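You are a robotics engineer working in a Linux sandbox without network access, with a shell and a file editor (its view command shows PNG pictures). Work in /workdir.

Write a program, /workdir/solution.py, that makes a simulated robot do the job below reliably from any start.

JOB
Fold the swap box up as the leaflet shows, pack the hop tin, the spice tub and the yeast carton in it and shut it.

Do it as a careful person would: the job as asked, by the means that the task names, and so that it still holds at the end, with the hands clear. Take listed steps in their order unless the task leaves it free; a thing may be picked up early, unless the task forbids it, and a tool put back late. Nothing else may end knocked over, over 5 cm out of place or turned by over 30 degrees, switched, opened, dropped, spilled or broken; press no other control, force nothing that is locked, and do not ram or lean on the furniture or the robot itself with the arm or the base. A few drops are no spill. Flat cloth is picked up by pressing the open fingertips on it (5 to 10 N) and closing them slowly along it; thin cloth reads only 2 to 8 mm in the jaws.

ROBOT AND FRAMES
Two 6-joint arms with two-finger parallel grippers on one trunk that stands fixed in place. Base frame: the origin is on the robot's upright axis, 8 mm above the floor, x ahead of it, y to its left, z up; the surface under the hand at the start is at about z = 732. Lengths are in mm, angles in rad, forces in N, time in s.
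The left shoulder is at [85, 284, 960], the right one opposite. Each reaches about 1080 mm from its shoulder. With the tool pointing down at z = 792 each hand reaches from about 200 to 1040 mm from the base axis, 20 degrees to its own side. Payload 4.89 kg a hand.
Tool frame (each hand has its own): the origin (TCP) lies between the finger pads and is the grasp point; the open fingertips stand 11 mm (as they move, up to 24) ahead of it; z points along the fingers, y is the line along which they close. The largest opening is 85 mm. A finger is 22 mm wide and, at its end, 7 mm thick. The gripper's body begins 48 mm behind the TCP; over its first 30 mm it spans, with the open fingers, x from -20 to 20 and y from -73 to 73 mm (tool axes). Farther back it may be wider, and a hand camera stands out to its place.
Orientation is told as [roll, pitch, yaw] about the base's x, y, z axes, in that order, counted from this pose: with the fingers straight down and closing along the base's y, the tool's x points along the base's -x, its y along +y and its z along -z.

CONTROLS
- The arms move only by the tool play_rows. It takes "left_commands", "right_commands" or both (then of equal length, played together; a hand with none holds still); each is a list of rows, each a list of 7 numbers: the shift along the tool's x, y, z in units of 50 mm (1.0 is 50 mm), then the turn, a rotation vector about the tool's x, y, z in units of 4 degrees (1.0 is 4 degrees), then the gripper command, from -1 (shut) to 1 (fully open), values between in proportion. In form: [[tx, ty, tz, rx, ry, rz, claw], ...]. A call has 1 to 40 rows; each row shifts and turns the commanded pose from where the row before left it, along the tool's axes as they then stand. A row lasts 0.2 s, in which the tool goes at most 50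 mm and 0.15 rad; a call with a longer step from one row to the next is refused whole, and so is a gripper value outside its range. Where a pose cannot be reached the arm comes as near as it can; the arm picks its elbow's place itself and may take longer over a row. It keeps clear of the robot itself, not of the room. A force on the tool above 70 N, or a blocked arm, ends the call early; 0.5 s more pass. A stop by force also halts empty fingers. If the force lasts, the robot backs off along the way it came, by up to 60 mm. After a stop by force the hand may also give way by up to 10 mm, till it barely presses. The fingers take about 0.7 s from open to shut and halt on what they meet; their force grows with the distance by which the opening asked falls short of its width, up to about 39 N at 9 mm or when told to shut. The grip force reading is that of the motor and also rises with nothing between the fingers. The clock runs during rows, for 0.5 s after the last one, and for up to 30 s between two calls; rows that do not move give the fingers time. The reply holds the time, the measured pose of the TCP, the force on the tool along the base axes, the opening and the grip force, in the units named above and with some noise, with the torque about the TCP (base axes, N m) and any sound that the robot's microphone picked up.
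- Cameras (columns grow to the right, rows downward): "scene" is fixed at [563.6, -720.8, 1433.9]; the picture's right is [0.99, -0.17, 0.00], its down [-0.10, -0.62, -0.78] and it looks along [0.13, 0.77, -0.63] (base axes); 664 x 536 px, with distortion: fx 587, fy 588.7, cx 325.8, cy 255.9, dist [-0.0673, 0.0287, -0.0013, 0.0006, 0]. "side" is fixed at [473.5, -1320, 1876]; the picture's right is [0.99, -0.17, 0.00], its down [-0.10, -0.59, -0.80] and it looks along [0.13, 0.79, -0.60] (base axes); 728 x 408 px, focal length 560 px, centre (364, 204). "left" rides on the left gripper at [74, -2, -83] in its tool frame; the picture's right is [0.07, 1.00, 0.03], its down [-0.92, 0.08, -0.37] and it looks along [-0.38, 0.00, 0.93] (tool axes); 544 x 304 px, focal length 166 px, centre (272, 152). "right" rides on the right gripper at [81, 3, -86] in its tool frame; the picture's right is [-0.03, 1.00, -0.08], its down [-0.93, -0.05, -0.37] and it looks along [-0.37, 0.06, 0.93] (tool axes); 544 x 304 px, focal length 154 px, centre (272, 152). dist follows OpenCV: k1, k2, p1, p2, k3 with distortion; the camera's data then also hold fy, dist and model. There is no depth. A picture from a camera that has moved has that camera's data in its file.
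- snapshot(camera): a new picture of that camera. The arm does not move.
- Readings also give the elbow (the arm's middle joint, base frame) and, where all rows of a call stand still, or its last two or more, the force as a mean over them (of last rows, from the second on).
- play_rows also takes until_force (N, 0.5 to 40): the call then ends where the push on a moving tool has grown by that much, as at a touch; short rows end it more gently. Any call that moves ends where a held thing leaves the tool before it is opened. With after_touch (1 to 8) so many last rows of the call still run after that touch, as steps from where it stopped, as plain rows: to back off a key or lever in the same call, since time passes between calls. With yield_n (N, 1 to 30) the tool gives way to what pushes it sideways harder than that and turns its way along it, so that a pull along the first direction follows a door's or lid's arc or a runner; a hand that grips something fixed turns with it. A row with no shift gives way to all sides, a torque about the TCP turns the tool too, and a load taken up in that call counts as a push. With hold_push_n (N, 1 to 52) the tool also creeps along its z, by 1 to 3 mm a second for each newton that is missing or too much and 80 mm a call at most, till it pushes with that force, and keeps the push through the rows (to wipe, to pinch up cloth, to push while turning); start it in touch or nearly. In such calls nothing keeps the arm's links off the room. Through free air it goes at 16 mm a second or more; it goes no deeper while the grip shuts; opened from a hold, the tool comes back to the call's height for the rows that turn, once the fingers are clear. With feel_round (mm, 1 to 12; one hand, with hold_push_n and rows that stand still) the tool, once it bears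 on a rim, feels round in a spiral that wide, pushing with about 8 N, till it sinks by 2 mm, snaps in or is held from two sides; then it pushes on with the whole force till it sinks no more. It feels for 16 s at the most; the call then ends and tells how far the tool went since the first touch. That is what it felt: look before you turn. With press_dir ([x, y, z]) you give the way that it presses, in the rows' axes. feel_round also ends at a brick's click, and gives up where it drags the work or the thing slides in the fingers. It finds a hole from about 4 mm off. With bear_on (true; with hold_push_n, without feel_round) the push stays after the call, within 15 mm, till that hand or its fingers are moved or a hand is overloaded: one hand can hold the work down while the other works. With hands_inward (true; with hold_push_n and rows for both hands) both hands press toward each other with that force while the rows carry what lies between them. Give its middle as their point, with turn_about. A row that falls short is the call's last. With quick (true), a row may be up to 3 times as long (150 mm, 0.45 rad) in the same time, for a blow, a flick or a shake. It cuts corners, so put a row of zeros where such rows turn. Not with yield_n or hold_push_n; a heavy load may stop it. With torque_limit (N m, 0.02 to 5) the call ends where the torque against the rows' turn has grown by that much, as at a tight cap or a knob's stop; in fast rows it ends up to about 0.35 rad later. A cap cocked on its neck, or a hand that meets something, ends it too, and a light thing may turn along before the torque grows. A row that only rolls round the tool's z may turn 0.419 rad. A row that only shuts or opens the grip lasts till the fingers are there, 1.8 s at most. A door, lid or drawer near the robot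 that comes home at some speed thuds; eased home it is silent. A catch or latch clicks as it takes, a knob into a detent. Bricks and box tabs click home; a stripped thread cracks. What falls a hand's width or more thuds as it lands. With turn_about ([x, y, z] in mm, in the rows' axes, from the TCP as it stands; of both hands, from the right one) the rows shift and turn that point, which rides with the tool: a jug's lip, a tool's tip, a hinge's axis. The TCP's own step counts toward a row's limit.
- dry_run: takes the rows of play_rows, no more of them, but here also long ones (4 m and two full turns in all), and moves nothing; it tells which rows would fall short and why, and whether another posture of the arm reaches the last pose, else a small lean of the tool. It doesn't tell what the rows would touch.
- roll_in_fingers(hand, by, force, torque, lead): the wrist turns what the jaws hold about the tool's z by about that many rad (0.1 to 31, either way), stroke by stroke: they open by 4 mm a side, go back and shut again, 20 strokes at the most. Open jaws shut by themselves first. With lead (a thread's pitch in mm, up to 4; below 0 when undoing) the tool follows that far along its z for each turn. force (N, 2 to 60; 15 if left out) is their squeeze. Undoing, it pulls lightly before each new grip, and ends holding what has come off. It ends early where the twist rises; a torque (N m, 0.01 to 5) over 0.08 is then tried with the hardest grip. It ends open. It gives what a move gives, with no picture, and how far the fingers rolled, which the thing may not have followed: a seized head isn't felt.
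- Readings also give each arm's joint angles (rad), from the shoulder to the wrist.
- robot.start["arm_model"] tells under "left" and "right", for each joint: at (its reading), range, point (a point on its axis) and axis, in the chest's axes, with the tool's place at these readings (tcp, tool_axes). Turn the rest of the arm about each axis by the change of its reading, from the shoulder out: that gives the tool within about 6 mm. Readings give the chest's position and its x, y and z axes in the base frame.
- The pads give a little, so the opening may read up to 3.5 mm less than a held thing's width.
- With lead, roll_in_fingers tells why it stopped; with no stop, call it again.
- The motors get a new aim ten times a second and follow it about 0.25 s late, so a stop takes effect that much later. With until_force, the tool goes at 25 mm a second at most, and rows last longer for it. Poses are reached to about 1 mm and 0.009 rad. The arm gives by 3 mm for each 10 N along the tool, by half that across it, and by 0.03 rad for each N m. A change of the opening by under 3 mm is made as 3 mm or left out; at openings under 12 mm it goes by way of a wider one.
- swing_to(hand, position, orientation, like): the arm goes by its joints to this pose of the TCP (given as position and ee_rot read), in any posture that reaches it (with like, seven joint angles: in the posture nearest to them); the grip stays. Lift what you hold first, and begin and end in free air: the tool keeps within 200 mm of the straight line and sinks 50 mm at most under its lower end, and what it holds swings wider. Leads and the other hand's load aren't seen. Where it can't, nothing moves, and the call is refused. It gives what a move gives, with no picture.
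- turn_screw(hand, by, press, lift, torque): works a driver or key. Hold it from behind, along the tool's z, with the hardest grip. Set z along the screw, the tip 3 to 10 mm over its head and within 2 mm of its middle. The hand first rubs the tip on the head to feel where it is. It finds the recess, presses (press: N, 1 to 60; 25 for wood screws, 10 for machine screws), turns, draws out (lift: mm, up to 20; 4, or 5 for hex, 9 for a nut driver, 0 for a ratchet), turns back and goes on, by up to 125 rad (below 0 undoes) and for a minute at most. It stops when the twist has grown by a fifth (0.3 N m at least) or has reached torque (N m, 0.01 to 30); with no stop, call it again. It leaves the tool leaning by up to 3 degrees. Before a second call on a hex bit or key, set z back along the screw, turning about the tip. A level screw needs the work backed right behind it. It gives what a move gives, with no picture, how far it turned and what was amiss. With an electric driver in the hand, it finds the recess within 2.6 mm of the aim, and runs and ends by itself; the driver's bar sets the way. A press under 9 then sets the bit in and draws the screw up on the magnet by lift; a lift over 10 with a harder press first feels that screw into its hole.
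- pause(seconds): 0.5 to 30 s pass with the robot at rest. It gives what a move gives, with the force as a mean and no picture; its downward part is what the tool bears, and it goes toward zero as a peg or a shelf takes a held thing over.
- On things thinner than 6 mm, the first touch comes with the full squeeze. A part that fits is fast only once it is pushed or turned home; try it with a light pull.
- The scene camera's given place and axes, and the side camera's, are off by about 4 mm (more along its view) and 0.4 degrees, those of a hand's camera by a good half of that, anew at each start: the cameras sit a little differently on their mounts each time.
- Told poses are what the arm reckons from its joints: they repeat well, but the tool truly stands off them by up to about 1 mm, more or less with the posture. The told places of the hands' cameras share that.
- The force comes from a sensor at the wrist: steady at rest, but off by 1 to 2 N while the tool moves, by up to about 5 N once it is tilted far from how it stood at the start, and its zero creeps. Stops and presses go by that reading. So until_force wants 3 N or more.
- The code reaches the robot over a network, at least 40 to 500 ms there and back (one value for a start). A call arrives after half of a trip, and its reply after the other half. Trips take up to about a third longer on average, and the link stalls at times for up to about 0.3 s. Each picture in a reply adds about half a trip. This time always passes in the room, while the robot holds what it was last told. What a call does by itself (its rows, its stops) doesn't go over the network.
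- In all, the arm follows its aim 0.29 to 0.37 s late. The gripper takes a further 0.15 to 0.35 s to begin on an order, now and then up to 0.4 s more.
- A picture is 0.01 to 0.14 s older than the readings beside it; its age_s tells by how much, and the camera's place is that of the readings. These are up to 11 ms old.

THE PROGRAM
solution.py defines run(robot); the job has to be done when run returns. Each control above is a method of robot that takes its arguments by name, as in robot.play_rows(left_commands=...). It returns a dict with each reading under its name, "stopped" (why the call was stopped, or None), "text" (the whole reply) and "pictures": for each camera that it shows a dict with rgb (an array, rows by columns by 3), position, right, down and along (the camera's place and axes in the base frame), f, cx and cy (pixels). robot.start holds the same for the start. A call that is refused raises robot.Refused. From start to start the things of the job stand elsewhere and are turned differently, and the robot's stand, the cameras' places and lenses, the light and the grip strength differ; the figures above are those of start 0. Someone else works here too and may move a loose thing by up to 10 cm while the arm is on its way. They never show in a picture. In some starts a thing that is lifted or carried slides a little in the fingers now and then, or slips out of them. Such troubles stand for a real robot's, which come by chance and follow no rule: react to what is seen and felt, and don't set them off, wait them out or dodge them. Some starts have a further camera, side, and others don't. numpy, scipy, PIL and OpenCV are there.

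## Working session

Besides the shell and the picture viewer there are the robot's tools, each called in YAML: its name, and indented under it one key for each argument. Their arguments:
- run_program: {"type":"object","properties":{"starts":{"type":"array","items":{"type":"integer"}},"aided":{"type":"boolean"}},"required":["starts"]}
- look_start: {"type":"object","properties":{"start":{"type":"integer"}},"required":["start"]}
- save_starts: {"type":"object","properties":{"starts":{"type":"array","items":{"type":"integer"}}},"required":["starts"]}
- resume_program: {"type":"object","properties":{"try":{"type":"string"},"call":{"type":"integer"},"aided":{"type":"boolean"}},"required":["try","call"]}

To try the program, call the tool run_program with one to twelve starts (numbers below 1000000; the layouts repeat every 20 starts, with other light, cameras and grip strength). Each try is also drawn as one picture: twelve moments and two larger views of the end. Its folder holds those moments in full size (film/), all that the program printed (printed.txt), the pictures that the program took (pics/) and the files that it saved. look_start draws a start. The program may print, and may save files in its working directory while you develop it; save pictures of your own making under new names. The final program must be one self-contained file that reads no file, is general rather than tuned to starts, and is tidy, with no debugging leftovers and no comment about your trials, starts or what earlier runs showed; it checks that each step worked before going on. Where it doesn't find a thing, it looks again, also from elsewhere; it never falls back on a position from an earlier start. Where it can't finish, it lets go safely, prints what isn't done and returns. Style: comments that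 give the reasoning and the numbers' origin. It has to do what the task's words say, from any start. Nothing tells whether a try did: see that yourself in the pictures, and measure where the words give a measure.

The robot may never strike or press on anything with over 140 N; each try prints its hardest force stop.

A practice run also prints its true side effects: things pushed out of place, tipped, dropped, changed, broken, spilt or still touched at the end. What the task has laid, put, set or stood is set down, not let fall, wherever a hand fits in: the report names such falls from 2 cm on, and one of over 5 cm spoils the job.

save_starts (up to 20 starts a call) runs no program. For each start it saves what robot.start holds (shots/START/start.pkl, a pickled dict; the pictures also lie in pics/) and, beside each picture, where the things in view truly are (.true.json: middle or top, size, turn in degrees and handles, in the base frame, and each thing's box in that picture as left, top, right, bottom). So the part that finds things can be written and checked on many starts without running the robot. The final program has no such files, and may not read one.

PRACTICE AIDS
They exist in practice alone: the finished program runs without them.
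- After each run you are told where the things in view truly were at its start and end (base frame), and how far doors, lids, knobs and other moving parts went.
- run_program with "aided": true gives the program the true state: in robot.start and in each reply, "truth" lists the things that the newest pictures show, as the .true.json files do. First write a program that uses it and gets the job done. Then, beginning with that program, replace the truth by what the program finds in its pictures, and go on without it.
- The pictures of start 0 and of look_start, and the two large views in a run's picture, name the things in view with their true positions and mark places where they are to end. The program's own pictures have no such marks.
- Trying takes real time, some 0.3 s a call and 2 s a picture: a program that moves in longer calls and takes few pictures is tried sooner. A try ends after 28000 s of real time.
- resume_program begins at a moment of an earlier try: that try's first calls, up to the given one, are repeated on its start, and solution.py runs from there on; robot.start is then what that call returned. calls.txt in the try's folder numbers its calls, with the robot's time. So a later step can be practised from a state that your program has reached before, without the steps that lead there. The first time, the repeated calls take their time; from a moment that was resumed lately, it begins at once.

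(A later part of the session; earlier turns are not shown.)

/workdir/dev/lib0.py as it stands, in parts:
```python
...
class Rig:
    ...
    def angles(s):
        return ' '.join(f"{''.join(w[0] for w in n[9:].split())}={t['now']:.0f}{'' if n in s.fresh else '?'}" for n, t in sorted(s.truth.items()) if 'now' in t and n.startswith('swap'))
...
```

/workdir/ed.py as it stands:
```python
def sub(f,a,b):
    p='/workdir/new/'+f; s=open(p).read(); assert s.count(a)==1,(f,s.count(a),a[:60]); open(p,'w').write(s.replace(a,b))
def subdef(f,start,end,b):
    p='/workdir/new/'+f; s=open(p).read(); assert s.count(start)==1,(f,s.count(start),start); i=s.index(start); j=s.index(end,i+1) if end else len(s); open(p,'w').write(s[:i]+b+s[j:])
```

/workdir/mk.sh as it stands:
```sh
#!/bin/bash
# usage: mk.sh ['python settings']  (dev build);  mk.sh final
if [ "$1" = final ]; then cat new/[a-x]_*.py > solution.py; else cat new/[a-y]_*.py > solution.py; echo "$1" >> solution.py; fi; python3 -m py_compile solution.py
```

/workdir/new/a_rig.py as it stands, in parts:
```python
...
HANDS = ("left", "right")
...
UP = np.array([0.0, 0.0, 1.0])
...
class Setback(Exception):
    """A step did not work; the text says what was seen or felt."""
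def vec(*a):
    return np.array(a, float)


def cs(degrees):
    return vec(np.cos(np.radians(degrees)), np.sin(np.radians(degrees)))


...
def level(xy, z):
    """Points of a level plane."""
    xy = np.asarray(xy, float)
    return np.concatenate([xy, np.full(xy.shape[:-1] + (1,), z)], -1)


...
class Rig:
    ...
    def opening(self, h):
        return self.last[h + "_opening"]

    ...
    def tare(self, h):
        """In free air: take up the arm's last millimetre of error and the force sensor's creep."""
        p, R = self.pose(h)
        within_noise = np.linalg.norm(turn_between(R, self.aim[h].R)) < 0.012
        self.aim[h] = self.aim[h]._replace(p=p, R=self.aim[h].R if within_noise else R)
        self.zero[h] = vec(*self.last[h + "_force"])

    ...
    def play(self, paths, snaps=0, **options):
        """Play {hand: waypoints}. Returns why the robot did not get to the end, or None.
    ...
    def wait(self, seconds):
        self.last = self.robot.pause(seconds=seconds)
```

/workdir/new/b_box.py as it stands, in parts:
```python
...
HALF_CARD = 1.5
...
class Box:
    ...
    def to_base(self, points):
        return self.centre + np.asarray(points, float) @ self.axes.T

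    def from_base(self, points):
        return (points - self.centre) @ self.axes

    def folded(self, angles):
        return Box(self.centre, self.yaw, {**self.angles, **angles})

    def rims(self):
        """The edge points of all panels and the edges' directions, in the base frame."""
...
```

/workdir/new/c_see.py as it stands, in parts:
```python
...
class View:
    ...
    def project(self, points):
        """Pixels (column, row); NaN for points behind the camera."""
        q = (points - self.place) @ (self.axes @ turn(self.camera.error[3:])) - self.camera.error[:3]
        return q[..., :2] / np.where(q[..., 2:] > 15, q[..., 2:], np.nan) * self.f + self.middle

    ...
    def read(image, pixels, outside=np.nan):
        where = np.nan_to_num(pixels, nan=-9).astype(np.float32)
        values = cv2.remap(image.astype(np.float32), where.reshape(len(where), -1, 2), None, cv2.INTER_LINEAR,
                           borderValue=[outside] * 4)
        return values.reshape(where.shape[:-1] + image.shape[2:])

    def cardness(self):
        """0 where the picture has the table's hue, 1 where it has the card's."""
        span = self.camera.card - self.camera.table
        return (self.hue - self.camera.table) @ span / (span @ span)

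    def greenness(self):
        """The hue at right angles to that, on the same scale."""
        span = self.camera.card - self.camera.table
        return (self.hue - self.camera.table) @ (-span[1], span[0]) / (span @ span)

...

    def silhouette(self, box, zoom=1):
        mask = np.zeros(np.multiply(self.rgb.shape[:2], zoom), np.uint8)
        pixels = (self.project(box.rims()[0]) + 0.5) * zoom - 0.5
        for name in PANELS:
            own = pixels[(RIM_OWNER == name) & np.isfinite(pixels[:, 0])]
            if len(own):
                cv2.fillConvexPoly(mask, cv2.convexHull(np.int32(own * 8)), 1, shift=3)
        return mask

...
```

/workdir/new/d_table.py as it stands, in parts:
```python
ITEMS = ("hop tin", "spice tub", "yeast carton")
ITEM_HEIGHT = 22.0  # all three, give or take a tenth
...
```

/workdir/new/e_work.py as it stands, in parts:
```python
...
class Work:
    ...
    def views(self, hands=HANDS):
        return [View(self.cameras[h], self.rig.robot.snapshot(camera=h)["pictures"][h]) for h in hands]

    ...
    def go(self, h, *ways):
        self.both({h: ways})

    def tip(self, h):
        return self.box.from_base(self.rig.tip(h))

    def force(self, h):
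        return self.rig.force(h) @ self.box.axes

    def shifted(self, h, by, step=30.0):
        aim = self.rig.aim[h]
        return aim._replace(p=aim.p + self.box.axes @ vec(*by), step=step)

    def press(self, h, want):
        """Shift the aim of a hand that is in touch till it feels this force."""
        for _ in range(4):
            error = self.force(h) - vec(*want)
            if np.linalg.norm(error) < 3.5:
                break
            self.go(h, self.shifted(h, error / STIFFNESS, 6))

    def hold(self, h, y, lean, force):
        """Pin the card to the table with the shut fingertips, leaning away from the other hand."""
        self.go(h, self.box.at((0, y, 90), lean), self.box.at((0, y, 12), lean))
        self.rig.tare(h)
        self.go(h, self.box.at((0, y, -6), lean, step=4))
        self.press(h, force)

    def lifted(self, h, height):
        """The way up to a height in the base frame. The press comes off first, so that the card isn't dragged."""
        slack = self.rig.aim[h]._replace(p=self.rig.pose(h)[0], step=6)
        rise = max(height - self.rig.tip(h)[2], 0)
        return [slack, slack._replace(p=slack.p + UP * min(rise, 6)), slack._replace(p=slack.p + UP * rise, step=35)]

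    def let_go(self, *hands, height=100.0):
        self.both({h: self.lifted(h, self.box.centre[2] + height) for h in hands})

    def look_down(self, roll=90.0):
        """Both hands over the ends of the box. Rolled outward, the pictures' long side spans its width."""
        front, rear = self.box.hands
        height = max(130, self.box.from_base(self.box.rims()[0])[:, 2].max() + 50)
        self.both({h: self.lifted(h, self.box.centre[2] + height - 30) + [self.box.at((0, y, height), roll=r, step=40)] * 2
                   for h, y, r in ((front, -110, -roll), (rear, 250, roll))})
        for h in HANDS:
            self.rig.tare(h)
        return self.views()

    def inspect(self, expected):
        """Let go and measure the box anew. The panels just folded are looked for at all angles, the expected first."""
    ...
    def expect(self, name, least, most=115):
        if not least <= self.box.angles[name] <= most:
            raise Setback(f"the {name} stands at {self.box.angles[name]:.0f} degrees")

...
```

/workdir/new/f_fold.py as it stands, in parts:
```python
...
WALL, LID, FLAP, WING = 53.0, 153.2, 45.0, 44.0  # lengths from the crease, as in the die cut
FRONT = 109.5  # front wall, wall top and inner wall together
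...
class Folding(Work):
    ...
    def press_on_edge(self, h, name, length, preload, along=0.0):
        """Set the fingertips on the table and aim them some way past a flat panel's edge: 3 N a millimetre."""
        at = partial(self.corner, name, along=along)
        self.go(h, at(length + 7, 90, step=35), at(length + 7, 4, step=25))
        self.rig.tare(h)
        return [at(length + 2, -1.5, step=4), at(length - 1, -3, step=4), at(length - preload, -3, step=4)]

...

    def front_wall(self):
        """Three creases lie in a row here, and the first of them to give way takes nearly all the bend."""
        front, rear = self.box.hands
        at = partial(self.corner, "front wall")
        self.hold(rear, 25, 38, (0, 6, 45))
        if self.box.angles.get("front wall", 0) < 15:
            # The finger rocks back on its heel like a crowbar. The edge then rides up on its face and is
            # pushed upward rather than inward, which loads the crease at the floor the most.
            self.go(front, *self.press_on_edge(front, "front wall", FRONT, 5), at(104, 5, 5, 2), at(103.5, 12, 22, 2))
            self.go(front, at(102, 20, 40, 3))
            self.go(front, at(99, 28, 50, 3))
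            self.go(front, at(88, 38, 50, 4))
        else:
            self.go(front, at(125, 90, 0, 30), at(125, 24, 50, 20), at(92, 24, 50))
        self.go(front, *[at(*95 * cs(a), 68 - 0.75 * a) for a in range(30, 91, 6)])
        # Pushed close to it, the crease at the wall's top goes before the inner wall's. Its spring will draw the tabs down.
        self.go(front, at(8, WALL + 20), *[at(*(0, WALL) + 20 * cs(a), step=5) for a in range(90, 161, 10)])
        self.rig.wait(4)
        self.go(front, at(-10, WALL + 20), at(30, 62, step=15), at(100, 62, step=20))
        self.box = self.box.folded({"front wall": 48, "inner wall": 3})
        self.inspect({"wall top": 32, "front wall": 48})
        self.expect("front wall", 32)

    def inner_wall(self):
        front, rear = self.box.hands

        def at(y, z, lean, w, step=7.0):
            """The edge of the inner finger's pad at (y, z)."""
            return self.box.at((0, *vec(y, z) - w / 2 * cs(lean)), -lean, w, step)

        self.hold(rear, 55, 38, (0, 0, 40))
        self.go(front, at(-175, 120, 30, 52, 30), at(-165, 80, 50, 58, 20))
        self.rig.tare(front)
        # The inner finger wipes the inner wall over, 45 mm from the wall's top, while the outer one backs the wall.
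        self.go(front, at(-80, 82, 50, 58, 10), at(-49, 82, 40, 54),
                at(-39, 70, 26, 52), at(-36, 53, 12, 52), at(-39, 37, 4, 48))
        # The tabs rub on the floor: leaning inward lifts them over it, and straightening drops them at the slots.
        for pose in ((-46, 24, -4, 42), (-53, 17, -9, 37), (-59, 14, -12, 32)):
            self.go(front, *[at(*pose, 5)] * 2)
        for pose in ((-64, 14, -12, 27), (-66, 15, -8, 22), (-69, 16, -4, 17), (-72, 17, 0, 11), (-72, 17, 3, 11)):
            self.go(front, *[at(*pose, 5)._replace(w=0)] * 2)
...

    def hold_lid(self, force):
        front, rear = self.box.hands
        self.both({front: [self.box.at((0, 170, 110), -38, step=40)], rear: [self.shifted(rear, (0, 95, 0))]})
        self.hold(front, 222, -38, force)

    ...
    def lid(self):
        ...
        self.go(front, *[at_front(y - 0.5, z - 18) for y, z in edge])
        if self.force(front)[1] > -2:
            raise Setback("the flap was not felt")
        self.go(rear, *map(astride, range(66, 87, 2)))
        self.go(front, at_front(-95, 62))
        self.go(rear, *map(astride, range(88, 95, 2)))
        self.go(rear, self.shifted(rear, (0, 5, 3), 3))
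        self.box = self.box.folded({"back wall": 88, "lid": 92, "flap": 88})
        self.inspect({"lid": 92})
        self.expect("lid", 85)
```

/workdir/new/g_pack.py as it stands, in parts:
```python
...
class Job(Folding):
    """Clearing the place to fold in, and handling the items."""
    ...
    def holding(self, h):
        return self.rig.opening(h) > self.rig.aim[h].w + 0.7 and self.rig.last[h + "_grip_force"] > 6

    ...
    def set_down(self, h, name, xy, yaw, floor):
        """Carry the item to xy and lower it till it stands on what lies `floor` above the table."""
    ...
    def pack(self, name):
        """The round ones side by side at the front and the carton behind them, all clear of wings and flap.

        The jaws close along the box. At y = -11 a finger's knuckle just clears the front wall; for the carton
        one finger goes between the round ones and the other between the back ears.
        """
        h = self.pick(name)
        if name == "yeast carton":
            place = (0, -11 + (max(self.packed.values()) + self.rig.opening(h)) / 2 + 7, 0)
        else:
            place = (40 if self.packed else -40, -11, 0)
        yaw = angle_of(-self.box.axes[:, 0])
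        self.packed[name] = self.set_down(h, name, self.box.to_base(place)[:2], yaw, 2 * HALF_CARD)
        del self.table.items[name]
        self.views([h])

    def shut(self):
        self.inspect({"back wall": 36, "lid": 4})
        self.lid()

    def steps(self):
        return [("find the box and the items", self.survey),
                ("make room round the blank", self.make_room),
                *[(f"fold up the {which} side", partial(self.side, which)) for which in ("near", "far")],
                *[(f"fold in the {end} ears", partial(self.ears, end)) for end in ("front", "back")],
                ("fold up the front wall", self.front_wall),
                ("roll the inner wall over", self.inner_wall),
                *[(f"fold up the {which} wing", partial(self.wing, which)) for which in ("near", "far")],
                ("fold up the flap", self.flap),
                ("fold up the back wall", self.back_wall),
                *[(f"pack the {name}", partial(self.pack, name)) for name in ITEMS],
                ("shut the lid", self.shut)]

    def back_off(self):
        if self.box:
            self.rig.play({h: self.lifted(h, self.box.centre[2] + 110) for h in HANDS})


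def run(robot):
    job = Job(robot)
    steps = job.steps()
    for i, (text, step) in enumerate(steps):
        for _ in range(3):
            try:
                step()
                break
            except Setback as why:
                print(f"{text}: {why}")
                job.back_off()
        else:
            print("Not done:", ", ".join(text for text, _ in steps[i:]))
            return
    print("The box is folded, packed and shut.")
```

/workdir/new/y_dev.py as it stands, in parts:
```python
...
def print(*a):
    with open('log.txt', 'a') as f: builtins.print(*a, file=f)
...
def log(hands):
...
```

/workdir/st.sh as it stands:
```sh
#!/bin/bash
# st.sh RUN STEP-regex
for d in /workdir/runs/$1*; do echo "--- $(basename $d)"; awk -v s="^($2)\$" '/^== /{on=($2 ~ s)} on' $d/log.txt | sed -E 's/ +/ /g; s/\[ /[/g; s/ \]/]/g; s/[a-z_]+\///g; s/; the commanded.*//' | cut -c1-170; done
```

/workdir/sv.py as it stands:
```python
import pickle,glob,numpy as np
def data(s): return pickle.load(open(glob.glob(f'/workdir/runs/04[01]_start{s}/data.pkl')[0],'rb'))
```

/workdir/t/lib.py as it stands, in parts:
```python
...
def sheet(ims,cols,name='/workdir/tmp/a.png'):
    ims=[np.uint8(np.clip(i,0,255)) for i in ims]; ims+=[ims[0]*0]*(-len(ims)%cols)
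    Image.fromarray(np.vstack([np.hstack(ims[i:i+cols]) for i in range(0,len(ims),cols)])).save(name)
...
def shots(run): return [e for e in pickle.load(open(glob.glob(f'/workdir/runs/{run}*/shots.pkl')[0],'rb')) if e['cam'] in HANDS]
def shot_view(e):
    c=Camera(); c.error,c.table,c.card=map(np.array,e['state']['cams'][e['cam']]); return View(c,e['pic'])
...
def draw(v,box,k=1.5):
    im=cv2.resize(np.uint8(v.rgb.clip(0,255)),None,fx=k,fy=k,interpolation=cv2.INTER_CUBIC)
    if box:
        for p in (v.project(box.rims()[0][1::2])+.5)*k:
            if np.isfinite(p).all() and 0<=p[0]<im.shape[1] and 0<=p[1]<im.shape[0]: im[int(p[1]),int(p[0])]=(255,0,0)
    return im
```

resume_program:
  try: "043_start42"
  call: 148
  aided: true

```text
start 42: the program ran to its end; ended at 454 s after 58 calls; force stops 0; side effects: none; picture: runs/044_start42/film.png
truly, at the start (base frame, mm): swap box middle [561.0, -7.0, 738.0], turned -27.0 degrees; hop tin middle [473.0, 452.0, 747.0], turned 119.0 degrees; swap box inside top [562.0, -5.0, 739.0], turned -27.0 degrees; spice tub middle [681.0, -217.0, 747.0], turned 115.0 degrees; yeast carton middle [425.0, 267.0, 747.0], turned -53.0 degrees; marmalade jar middle [621.0, 602.0, 790.0], turned 113.0 degrees; swap box front wall middle [512.0, -103.0, 738.0], turned to -0.0 degrees (shut 90.0, open 0.0); swap box wall top middle [498.0, -129.0, 738.0], turned to -0.0 degrees (shut 90.0, open 0.0); swap box lid flap middle [703.0, 269.0, 738.0], turned to 0.0 degrees (shut 90.0, open 0.0); swap box right front ear middle [613.0, -154.0, 738.0], turned to -0.0 degrees (shut 90.0, open 0.0); swap box inner wall middle [485.0, -156.0, 738.0], turned to -0.0 degrees (shut 90.0, open 0.0); swap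 box left lid wing middle [568.0, 231.0, 738.0], turned to 0.0 degrees (shut 90.0, open 0.0); swap box right side middle [662.0, -58.0, 738.0], turned to -0.0 degrees (shut 90.0, open 0.0); swap box left front ear middle [412.0, -51.0, 738.0], turned to -0.0 degrees (shut 90.0, open 0.0); swap box lid middle [658.0, 181.0, 738.0], turned to 0.0 degrees (shut 90.0, open 0.0); swap box left side middle [461.0, 45.0, 738.0], turned to -0.0 degrees (shut 90.0, open 0.0)
truly, at the end (base frame, mm): swap box middle [609.0, -115.0, 738.0], turned 2.0 degrees; hop tin middle [473.0, 452.0, 747.0], turned 119.0 degrees; swap box inside top [609.0, -113.0, 740.0], turned 2.0 degrees; spice tub middle [773.0, -365.0, 747.0], turned 115.0 degrees; yeast carton middle [425.0, 267.0, 747.0], turned -53.0 degrees; swap box wall top middle [611.0, -193.0, 791.0], turned to 88.4 degrees (shut 90.0, open 0.0); swap box front wall middle [611.0, -196.0, 765.0], turned to 89.5 degrees (shut 90.0, open 0.0); swap box inner wall middle [611.0, -189.0, 765.0], turned to 90.8 degrees (shut 90.0, open 0.0); swap box left front ear middle [554.0, -195.0, 765.0], turned to 89.6 degrees (shut 90.0, open 0.0); swap box right front ear middle [668.0, -191.0, 765.0], turned to 89.6 degrees (shut 90.0, open 0.0); swap box lid middle [603.0, 97.0, 738.0], turned to 0.0 degrees (shut 90.0, open 0.0); swap box lid flap middle [600.0, 195.0, 738.0], turned to 0.0 degrees (shut 90.0, open 0.0); swap box left lid wing middle [501.0, 97.0, 738.0], turned to 0.1 degrees (shut 90.0, open 0.0); swap box right lid wing middle [705.0, 103.0, 738.0], turned to 0.1 degrees (shut 90.0, open 0.0); swap box left side middle [523.0, -117.0, 765.0], turned to 89.9 degrees (shut 90.0, open 0.0); swap box right side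 middle [696.0, -112.0, 765.0], turned to 89.9 degrees (shut 90.0, open 0.0)
truly, parts that move: swap box front wall turns from 90 (shut) to 0 (open) degrees: -0 at the start, -0 to 90.6 on the way, 89.5 at the end; swap box wall top turns from 90 (shut) to 0 (open) degrees: -0 at the start, -0 to 97.2 on the way, 88.4 at the end; swap box lid flap turns from 90 (shut) to 0 (open) degrees: 0 at the start, 0 to 0 on the way, 0 at the end; swap box right front ear turns from 90 (shut) to 0 (open) degrees: -0 at the start, -45.5 to 143.9 on the way, 89.6 at the end; swap box inner wall turns from 90 (shut) to 0 (open) degrees: -0 at the start, -0 to 111.4 on the way, 90.8 at the end; swap box left lid wing turns from 90 (shut) to 0 (open) degrees: 0 at the start, 0 to 0.1 on the way, 0.1 at the end; swap box right side turns from 90 (shut) to 0 (open) degrees: -0 at the start, -0 to 151.2 on the way, 89.9 at the end; swap box left front ear turns from 90 (shut) to 0 (open) degrees: -0 at the start, -58.9 to 149 on the way, 89.6 at the end
```

```bash
cd /workdir && ./st.sh 044 '6|7' | grep -vE "press K|hold K"
```

```text
--- 044_start42
== 6 fold up the front wall #0 t=326
#5 337s press_on_edge F [0.5 -210.5 4.9] [-0.2 -0.5 0.2]
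#6 340s front_wall F [-0.3 -200.6 8.2] [1.2 -15.6 2.8] iw=7 wt=7
#7 342s front_wall F [-0.7 -196.2 13.8] [0.6 -11.4 3.6] iw=11 wt=11
#8 343s front_wall F [-0.5 -190.9 20.6] [-1.3 -10.9 5.3] iw=15 wt=16
#9 344s front_wall F [-0.5 -180.9 32.3] [-0.5 -11.5 11.1] iw=32 wt=18
#10 350s front_wall F [-0.5 -91.7 94.4] [0.5 -0.1 -0.3] iw=17 wt=4
#11 354s front_wall F [-0. -73.1 59.] [-0. 0.3 -0.2]
#12 358s front_wall F [0. -73.2 58.9] [-0. 0.3 -0.3]
#13 361s front_wall F [-0.2 -191.2 60.5] [0.1 0.8 0.2]
#14 366s look_down F [-0.3 -109.2 135.5] [-0.1 -0.2 -0.5] K [0.3 250.9 135.9] [1.3 -0.5 -0.1]
 SEEN 418 [0. 0. 0.7 0.2] fw 11/0 iw 4/17 wt 1/4
!! SETBACK the front wall stands at 11 degrees
fold up the front wall: the front wall stands at 11 degrees
#17 368s back_off K [0.4 249.9 135.9] [0.1 -0.1 -0.1] F [1.4 -110.1 135.5] [0.3 0.1 0.2]
== 6 fold up the front wall #17 t=368
#22 378s press_on_edge F [1.5 -208.6 3.9] [0.7 0.4 0.9]
#23 382s front_wall F [-1.2 -195.2 8.2] [-1.2 0.5 0.8] iw=19 wt=6
#24 384s front_wall F [-1.2 -192.1 12.8] [-2.3 0.3 1.] fw=2
#25 385s front_wall F [-1.3 -188.2 19.9] [-3.3 -0.1 1.4] fw=5
#26 386s front_wall F [-1.1 -177.2 29.5] [-3. -2. 0.7] fw=9 iw=26 wt=10
#27 392s front_wall F [-1.4 -92.3 95.2] [-0.4 -1.9 0.4] ffe=87 fs=85 fw=72 iw=32 nfe=88 wt=13
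#28 395s front_wall F [-1.7 -75.4 62.3] [-0. -5.3 6.] ffe=92 fw=91 iw=39 nfe=92 wt=40
#29 399s front_wall F [-1.8 -75.1 61.7] [-0.9 -4.8 4.8] wt=42
#30 402s front_wall F [-0.9 -192.8 61.7] [-0. 0.4 -0.7] ffe=83 fw=50 iw=19 nfe=86 wt=21
#31 408s look_down F [-1.5 -109.9 136.4] [-0.5 -0.9 -0.8] K [0.3 249.7 137.1] [1.7 0.3 0.1]
 SEEN 371 [0.4 -0.4 0.7 0.2] fw 51/50 iw -0/19 wt 35/21
== 7 roll the inner wall over #33 t=408
#38 419s inner_wall F [0.4 -184.4 58.3] [-2.3 1.2 3.2] w57.6/0
#39 424s inner_wall F [0.3 -62.7 36.4] [1.8 -0.7 1.1] w47.9/0 ffe=94 fw=90 iw=48 nfe=91 wt=68
#40 426s inner_wall F [0.1 -66.7 26.1] [2. 0.4 -0.1] w42.5/1 ffe=91 fs=89 fw=89 nfe=90 wt=88
#41 427s inner_wall F [-0.1 -70.7 21.3] [3. 0.1 1.1] w35.6/1 iw=51 ns=90 wt=97
#42 429s inner_wall F [0. -74.3 18.8] [2.8 -0.7 2.5] w31.7/3 iw=60
 >> stopped in row 2 (right hand): the held thing left the tool
#43 430s inner_wall F [-1.6 -76.2 19.3] [2.1 -2.6 1.] w14.4/17 fw=90 iw=111 wt=69 BOX [-1.8 5.5 0.7 0.2]
#44 431s inner_wall K [-1. 55.4 3.9] [-1.5 0.9 40.2] F [-1.6 -75.8 19.2] [-1.6 -5.3 7.4] w14.8/38 BOX [-1.8 5.5 0.7 0.2]
#45 432s inner_wall F [-1.4 -74.7 18.7] [-0.7 -1.3 5.5] w14.0/37 BOX [-0.8 5.5 0.7 0.2]
#46 434s inner_wall F [-1.3 -73.5 18.3] [-1.8 3.5 4.1] w10.8/28 BOX [-0.8 5.5 0.7 0.2]
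#47 435s inner_wall F [-0.8 -73.4 17.9] [-1.8 8.5 2.7] w9.4/39 BOX [-0.8 5.5 0.7 0.2]
#48 436s inner_wall F [-0.8 -73.3 17.9] [-4.2 11.5 2.1] w9.7/39 BOX [-0.8 5.5 0.7 0.2]
#49 438s inner_wall F [-0.7 -73.6 17.6] [5.6 7.1 36.7] w9.4/39 iw=109 wt=72 BOX [-0.8 5.5 0.7 0.2]
#50 441s inner_wall F [0.9 -75.7 87.4] [2.5 -0.5 -3.5] w29.9/0 iw=104 wt=75 BOX [-0.8 5.5 0.7 0.2]
#51 444s let_go K [-0.1 54.2 98.2] [0.4 -0.2 -0.2] BOX [-0.8 5.5 0.7 0.2]
#52 446s inner_wall F [0.6 -73.2 59.6] [2.9 -0.5 -2.4] BOX [-0.8 5.5 0.7 0.2]
 >> heard: click, click
#53 448s inner_wall F [0.7 -73.9 55.] [5. 1.9 20.2] iw=96 wt=83 BOX [-0.8 5.5 0.7 0.2]
#54 449s press F [0.7 -73.7 54.5] [6.7 1.6 26.8] iw=91 wt=88 BOX [-0.8 5.5 0.7 0.2]
#55 453s look_down F [0.4 -110.3 130.] [-0.5 0.2 -1.1] K [0.5 248.6 129.4] [1.5 0.2 -0.3] BOX [-0.8 4.5 0.7 0.2]
 SEEN 337 [-0.8 -0.4 0.7 0.5] nfe 85/90 fw 86/90 iw 86/91 wt 93/88
The box is folded, packed and shut.
END t=453 real=215 bw=-0 fbe=83 ffe=90 fs=90 fwg=0 f=0 fw=90 iw=91 l=0 nbe=85 nfe=90 ns=90 nwg=0 wt=88 hop [116. 571. 9.] t0 spi [-155. -256. 9.] t0 yea [171. 388. 9.] t0
```

```bash
cd /workdir && cat > /tmp/v.py <<'EOF'
exec(open('/workdir/t/lib.py').read())
S=shots('043_start43'); ims=[]
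for e in S:
    if e['where']=='pack' or (e['where'].startswith('shut') and e['n'] in (271,272,301)):
        v=shot_view(e); print(e['n'],e['where'],e['cam']); ims.append(draw(v,None,1))
        for n in ITEMS:
            p=level(vec(*e['truth'][n]['centre'][:2])+np.concatenate([cs(np.arange(0,360,20)).T*r for r in (6,12,17)]),e['truth'][n]['centre'][2]+11)
            c,g=v.read(v.cardness(),v.project(p)),v.read(v.greenness(),v.project(p))
            if np.isfinite(c).all(): print('  ',n,np.percentile(c,[10,50,90]).round(2).tolist(),np.percentile(g,[10,50,90]).round(2).tolist())
sheet(ims,2)
EOF
python3 /tmp/v.py | sed -E 's/([0-9]\.[0-9]{2})[0-9]+/\1/g'
```

```text
230 pack left
   hop tin [0.48, 0.49, 0.51] [0.01, 0.02, 0.03]
   yeast carton [2.01, 2.22, 2.48] [0.15, 0.35, 0.42]
249 pack right
   hop tin [0.59, 0.64, 0.71] [0.02, 0.03, 0.05]
   spice tub [-0.89, -0.5, -0.02] [-0.06, -0.04, 0.0]
269 pack left
   hop tin [0.41, 0.48, 0.54] [-0.08, 0.01, 0.03]
   spice tub [-1.01, -0.55, 0.02] [-0.07, -0.04, 0.03]
   yeast carton [2.38, 2.54, 2.81] [0.33, 0.41, 0.47]
271 shut/inspect/look_down left
   hop tin [0.44, 0.46, 0.5] [0.01, 0.02, 0.04]
   spice tub [-0.7, -0.4, -0.1] [-0.08, -0.07, -0.03]
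   yeast carton [0.33, 0.34, 0.37] [-0.07, -0.06, -0.06]
272 shut/inspect/look_down right
   hop tin [0.33, 0.42, 0.55] [-0.07, -0.04, -0.0]
   spice tub [0.33, 0.4, 0.47] [-0.07, -0.04, -0.01]
   yeast carton [0.29, 0.34, 0.61] [-0.07, -0.05, -0.0]
301 shut/lid/inspect/look_down left
   hop tin [1.02, 1.13, 1.16] [-0.01, 0.01, 0.02]
   spice tub [0.38, 1.05, 1.13] [-0.07, 0.0, 0.03]
   yeast carton [0.37, 0.39, 0.43] [-0.08, -0.07, -0.05]
```

View /workdir/tmp/a.png

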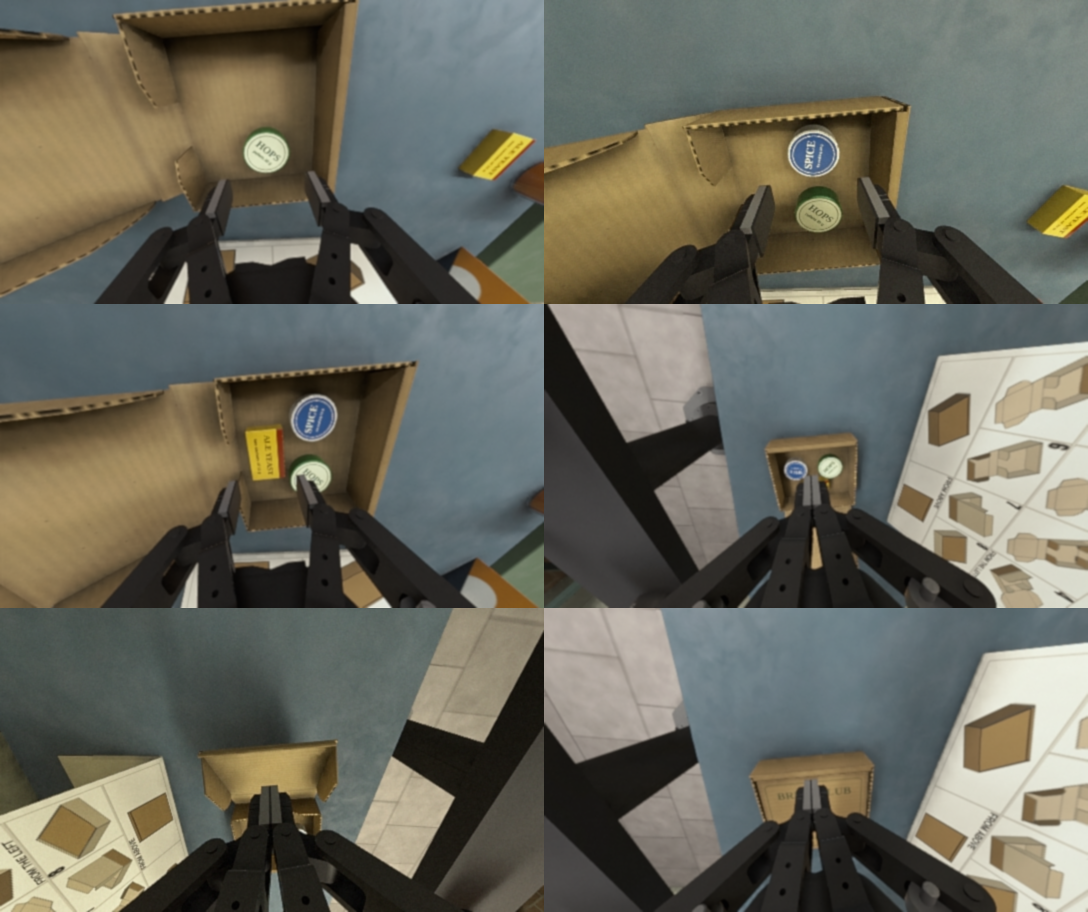

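```bash
cd /workdir && cat > /tmp/e.py <<'EOF'
exec(open('/workdir/ed.py').read())
subdef('f_fold.py','    def front_wall','    def hold_lid','''    def front_wall(self):
        """Three creases lie in a row here, and the first of them to give way takes nearly all the bend."""
        front, rear = self.box.hands
        at = partial(self.corner, "front wall")
        self.hold(rear, 25, 38, (0, 6, 45))
        if sum(self.box.angles.get(name, 0) for name in ("front wall", "wall top", "inner wall")) < 14:
            # Lifted by friction on this circle, the edge stays pressed on with about 10 N while the card curls up.
            self.go(front, *self.press_on_edge(front, "front wall", FRONT, 5),
                    *[at(d, z, step=3) for d, z in ((104, 5), (103, 12), (101.5, 20), (99, 28), (93, 39), (84, 50))])
            self.go(front, at(116, 45, step=15))
        # Leaning back, the finger is a ramp that pushes upward rather than inward: that loads the innermost crease.
        self.go(front, at(118, 60, step=35), at(118, 2, step=20),
                *[at(*pose, 5) for pose in ((107, -1.5, 0), (104, 5, 5), (102, 12, 22), (98, 20, 40), (88, 28, 50))],
                *[at(*90 * cs(a), 68 - 0.75 * a) for a in range(30, 91, 6)])
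        # Pushed close to it, the crease at the wall's top goes before the inner wall's. Its spring will draw the tabs down.
        self.go(front, at(8, WALL + 17), *[at(*(0, WALL) + 17 * cs(a), step=4) for a in range(90, 166, 15)])
        self.rig.wait(4)
        self.go(front, at(-10, WALL + 17), at(30, 62, step=15), at(100, 62, step=20))
        self.box = self.box.folded({"front wall": 48, "wall top": 32})
        self.inspect({"inner wall": 16, "wall top": 32, "front wall": 48})
        self.expect("front wall", 32)

    def inner_wall(self):
        front, rear = self.box.hands

        def at(y, z, lean, w, step=7.0):
            """The edge of the inner finger's pad at (y, z)."""
            return self.box.at((0, *vec(y, z) - w / 2 * cs(lean)), -lean, w, step)

        self.hold(rear, 55, 38, (0, 0, 40))
        self.go(front, at(-175, 120, 30, 52, 30), at(-165, 80, 50, 58, 20))
        self.rig.tare(front)
        # The inner finger wipes the inner wall over, 45 mm from the wall's top, while the outer one backs the wall.
        self.go(front, at(-80, 82, 50, 58, 10), at(-49, 82, 40, 54),
                at(-39, 70, 26, 52), at(-36, 53, 12, 52), at(-39, 37, 4, 48))
        # The tabs rub on the floor: leaning inward lifts them over it, and straightening drops them at the slots.
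        self.go(front, at(-46, 24, -4, 42, 5), at(-53, 17, -9, 37, 3), at(-59, 14, -12, 32, 2))
        for y, z, lean in ((-79, 17, 12), (-78.5, 17, 8), (-78, 17, 4), (-78, 17, 0), (-77.5, 17, -3)):
            self.go(front, *[self.box.at((0, y, z), lean, step=5)] * 2)
        self.go(front, *[self.box.at((0, -78, 16), w=30)] * 4, self.box.at((0, -78, 90), w=30))
        self.box = self.box.folded({"wall top": 75, "inner wall": 104})
        self.inspect({"front wall": 92})
        self.expect("front wall", 75)  # a wall that the tabs don't hold springs back to about 50

    def tabs(self):
        front = self.box.hands[0]
        self.go(front, self.box.at((0, -75, 90)), self.box.at((0, -75, 62)))
        self.rig.tare(front)
        self.go(front, self.box.at((0, -75, 46), step=3))
        self.press(front, (*self.force(front)[:2], 30))  # the tabs click home at 10 to 20 N
        self.let_go(front)
        if not self.rig.clicks:
            raise Setback("the tabs did not click")
        self.box = self.box.folded({"front wall": 90, "wall top": 93, "inner wall": 86})

''')
sub('g_pack.py','''self.inner_wall),
''','''self.inner_wall),
                ("press its tabs into the slots", self.tabs),
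''')
sub('e_work.py','''        height = max(130, self.box.from_base(self.box.rims()[0])[:, 2].max() + 50)
''','''        _, end, top = self.box.from_base(self.box.rims()[0]).max(0)
        height = max(130, top + 50)
''')
sub('e_work.py','(rear, 250, roll)','(rear, min(end + 25, 250), roll)')
sub('g_pack.py','''        return self.rig.opening(h) > self.rig.aim[h].w + 0.7 and''','''        return self.rig.opening(h) > max(self.rig.aim[h].w + 0.7, 5) and''')
sub('g_pack.py','''        self.packed[name] = self.set_down(h, name, self.box.to_base(place)[:2], yaw, 2 * HALF_CARD)
        del self.table.items[name]
        self.views([h])
''','''        width = self.set_down(h, name, self.box.to_base(place)[:2], yaw, 2 * HALF_CARD)
        if not self.views([h])[0].stands_out(self.box.to_base(place) + UP * ITEM_HEIGHT):
            raise Setback(f"the {name} is not where it was set down")
        self.packed[name] = width
        del self.table.items[name]
''')
sub('c_see.py','''    def silhouette''','''    def stands_out(self, point):
        """Whether the colours within 15 mm of a point differ from those 45 mm round it, as an item's do."""
        inner, outer = (np.log(self.read(self.rgb, self.project(point + level(cs(np.arange(0, 360, 15)).T * r, 0)), 1))
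                        for r in (np.tile((5, 10, 15), 8)[:, None], 45))
        return np.median(np.linalg.norm(inner - np.median(outer, 0), axis=1)) > 0.3

    def silhouette''')
subdef('g_pack.py','    def back_off',None,'''    def back_off(self):
        """Lower what a hand still holds till it stands, open the jaws on it, and lift both hands clear."""
        if self.box:
            for h in filter(self.holding, HANDS):
                self.rig.play({h: [self.shifted(h, (0, 0, -self.tip(h)[2]), 5)]}, until_force=4)
                self.rig.play({h: [self.rig.aim[h]._replace(w=self.rig.opening(h) + 10)] * 3}, snaps=2)
            self.rig.play({h: self.lifted(h, self.box.centre[2] + 150) for h in HANDS}, snaps=2)


def run(robot):
    job = Job(robot)
    steps = job.steps()
    for i, (text, step) in enumerate(steps):
        for _ in range(4):
            try:
                step()
                break
            except (Setback, robot.Refused) as why:
                print(f"{text}: {why}")
                job.back_off()
        else:
            print("Not done:", ", ".join(text for text, _ in steps[i:]))
            return
    job.back_off()
    print("The box is folded, packed and shut.")
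''')
sub('f_fold.py','self.inspect({"lid": 92})','self.inspect({"lid": 92, "flap": 88})')
sub('f_fold.py','''        self.expect("lid", 85)''','''        self.expect("lid", 85)
        self.expect("flap", 75)''')
EOF
python3 /tmp/e.py && ./mk.sh
```

```text
(no output)
```

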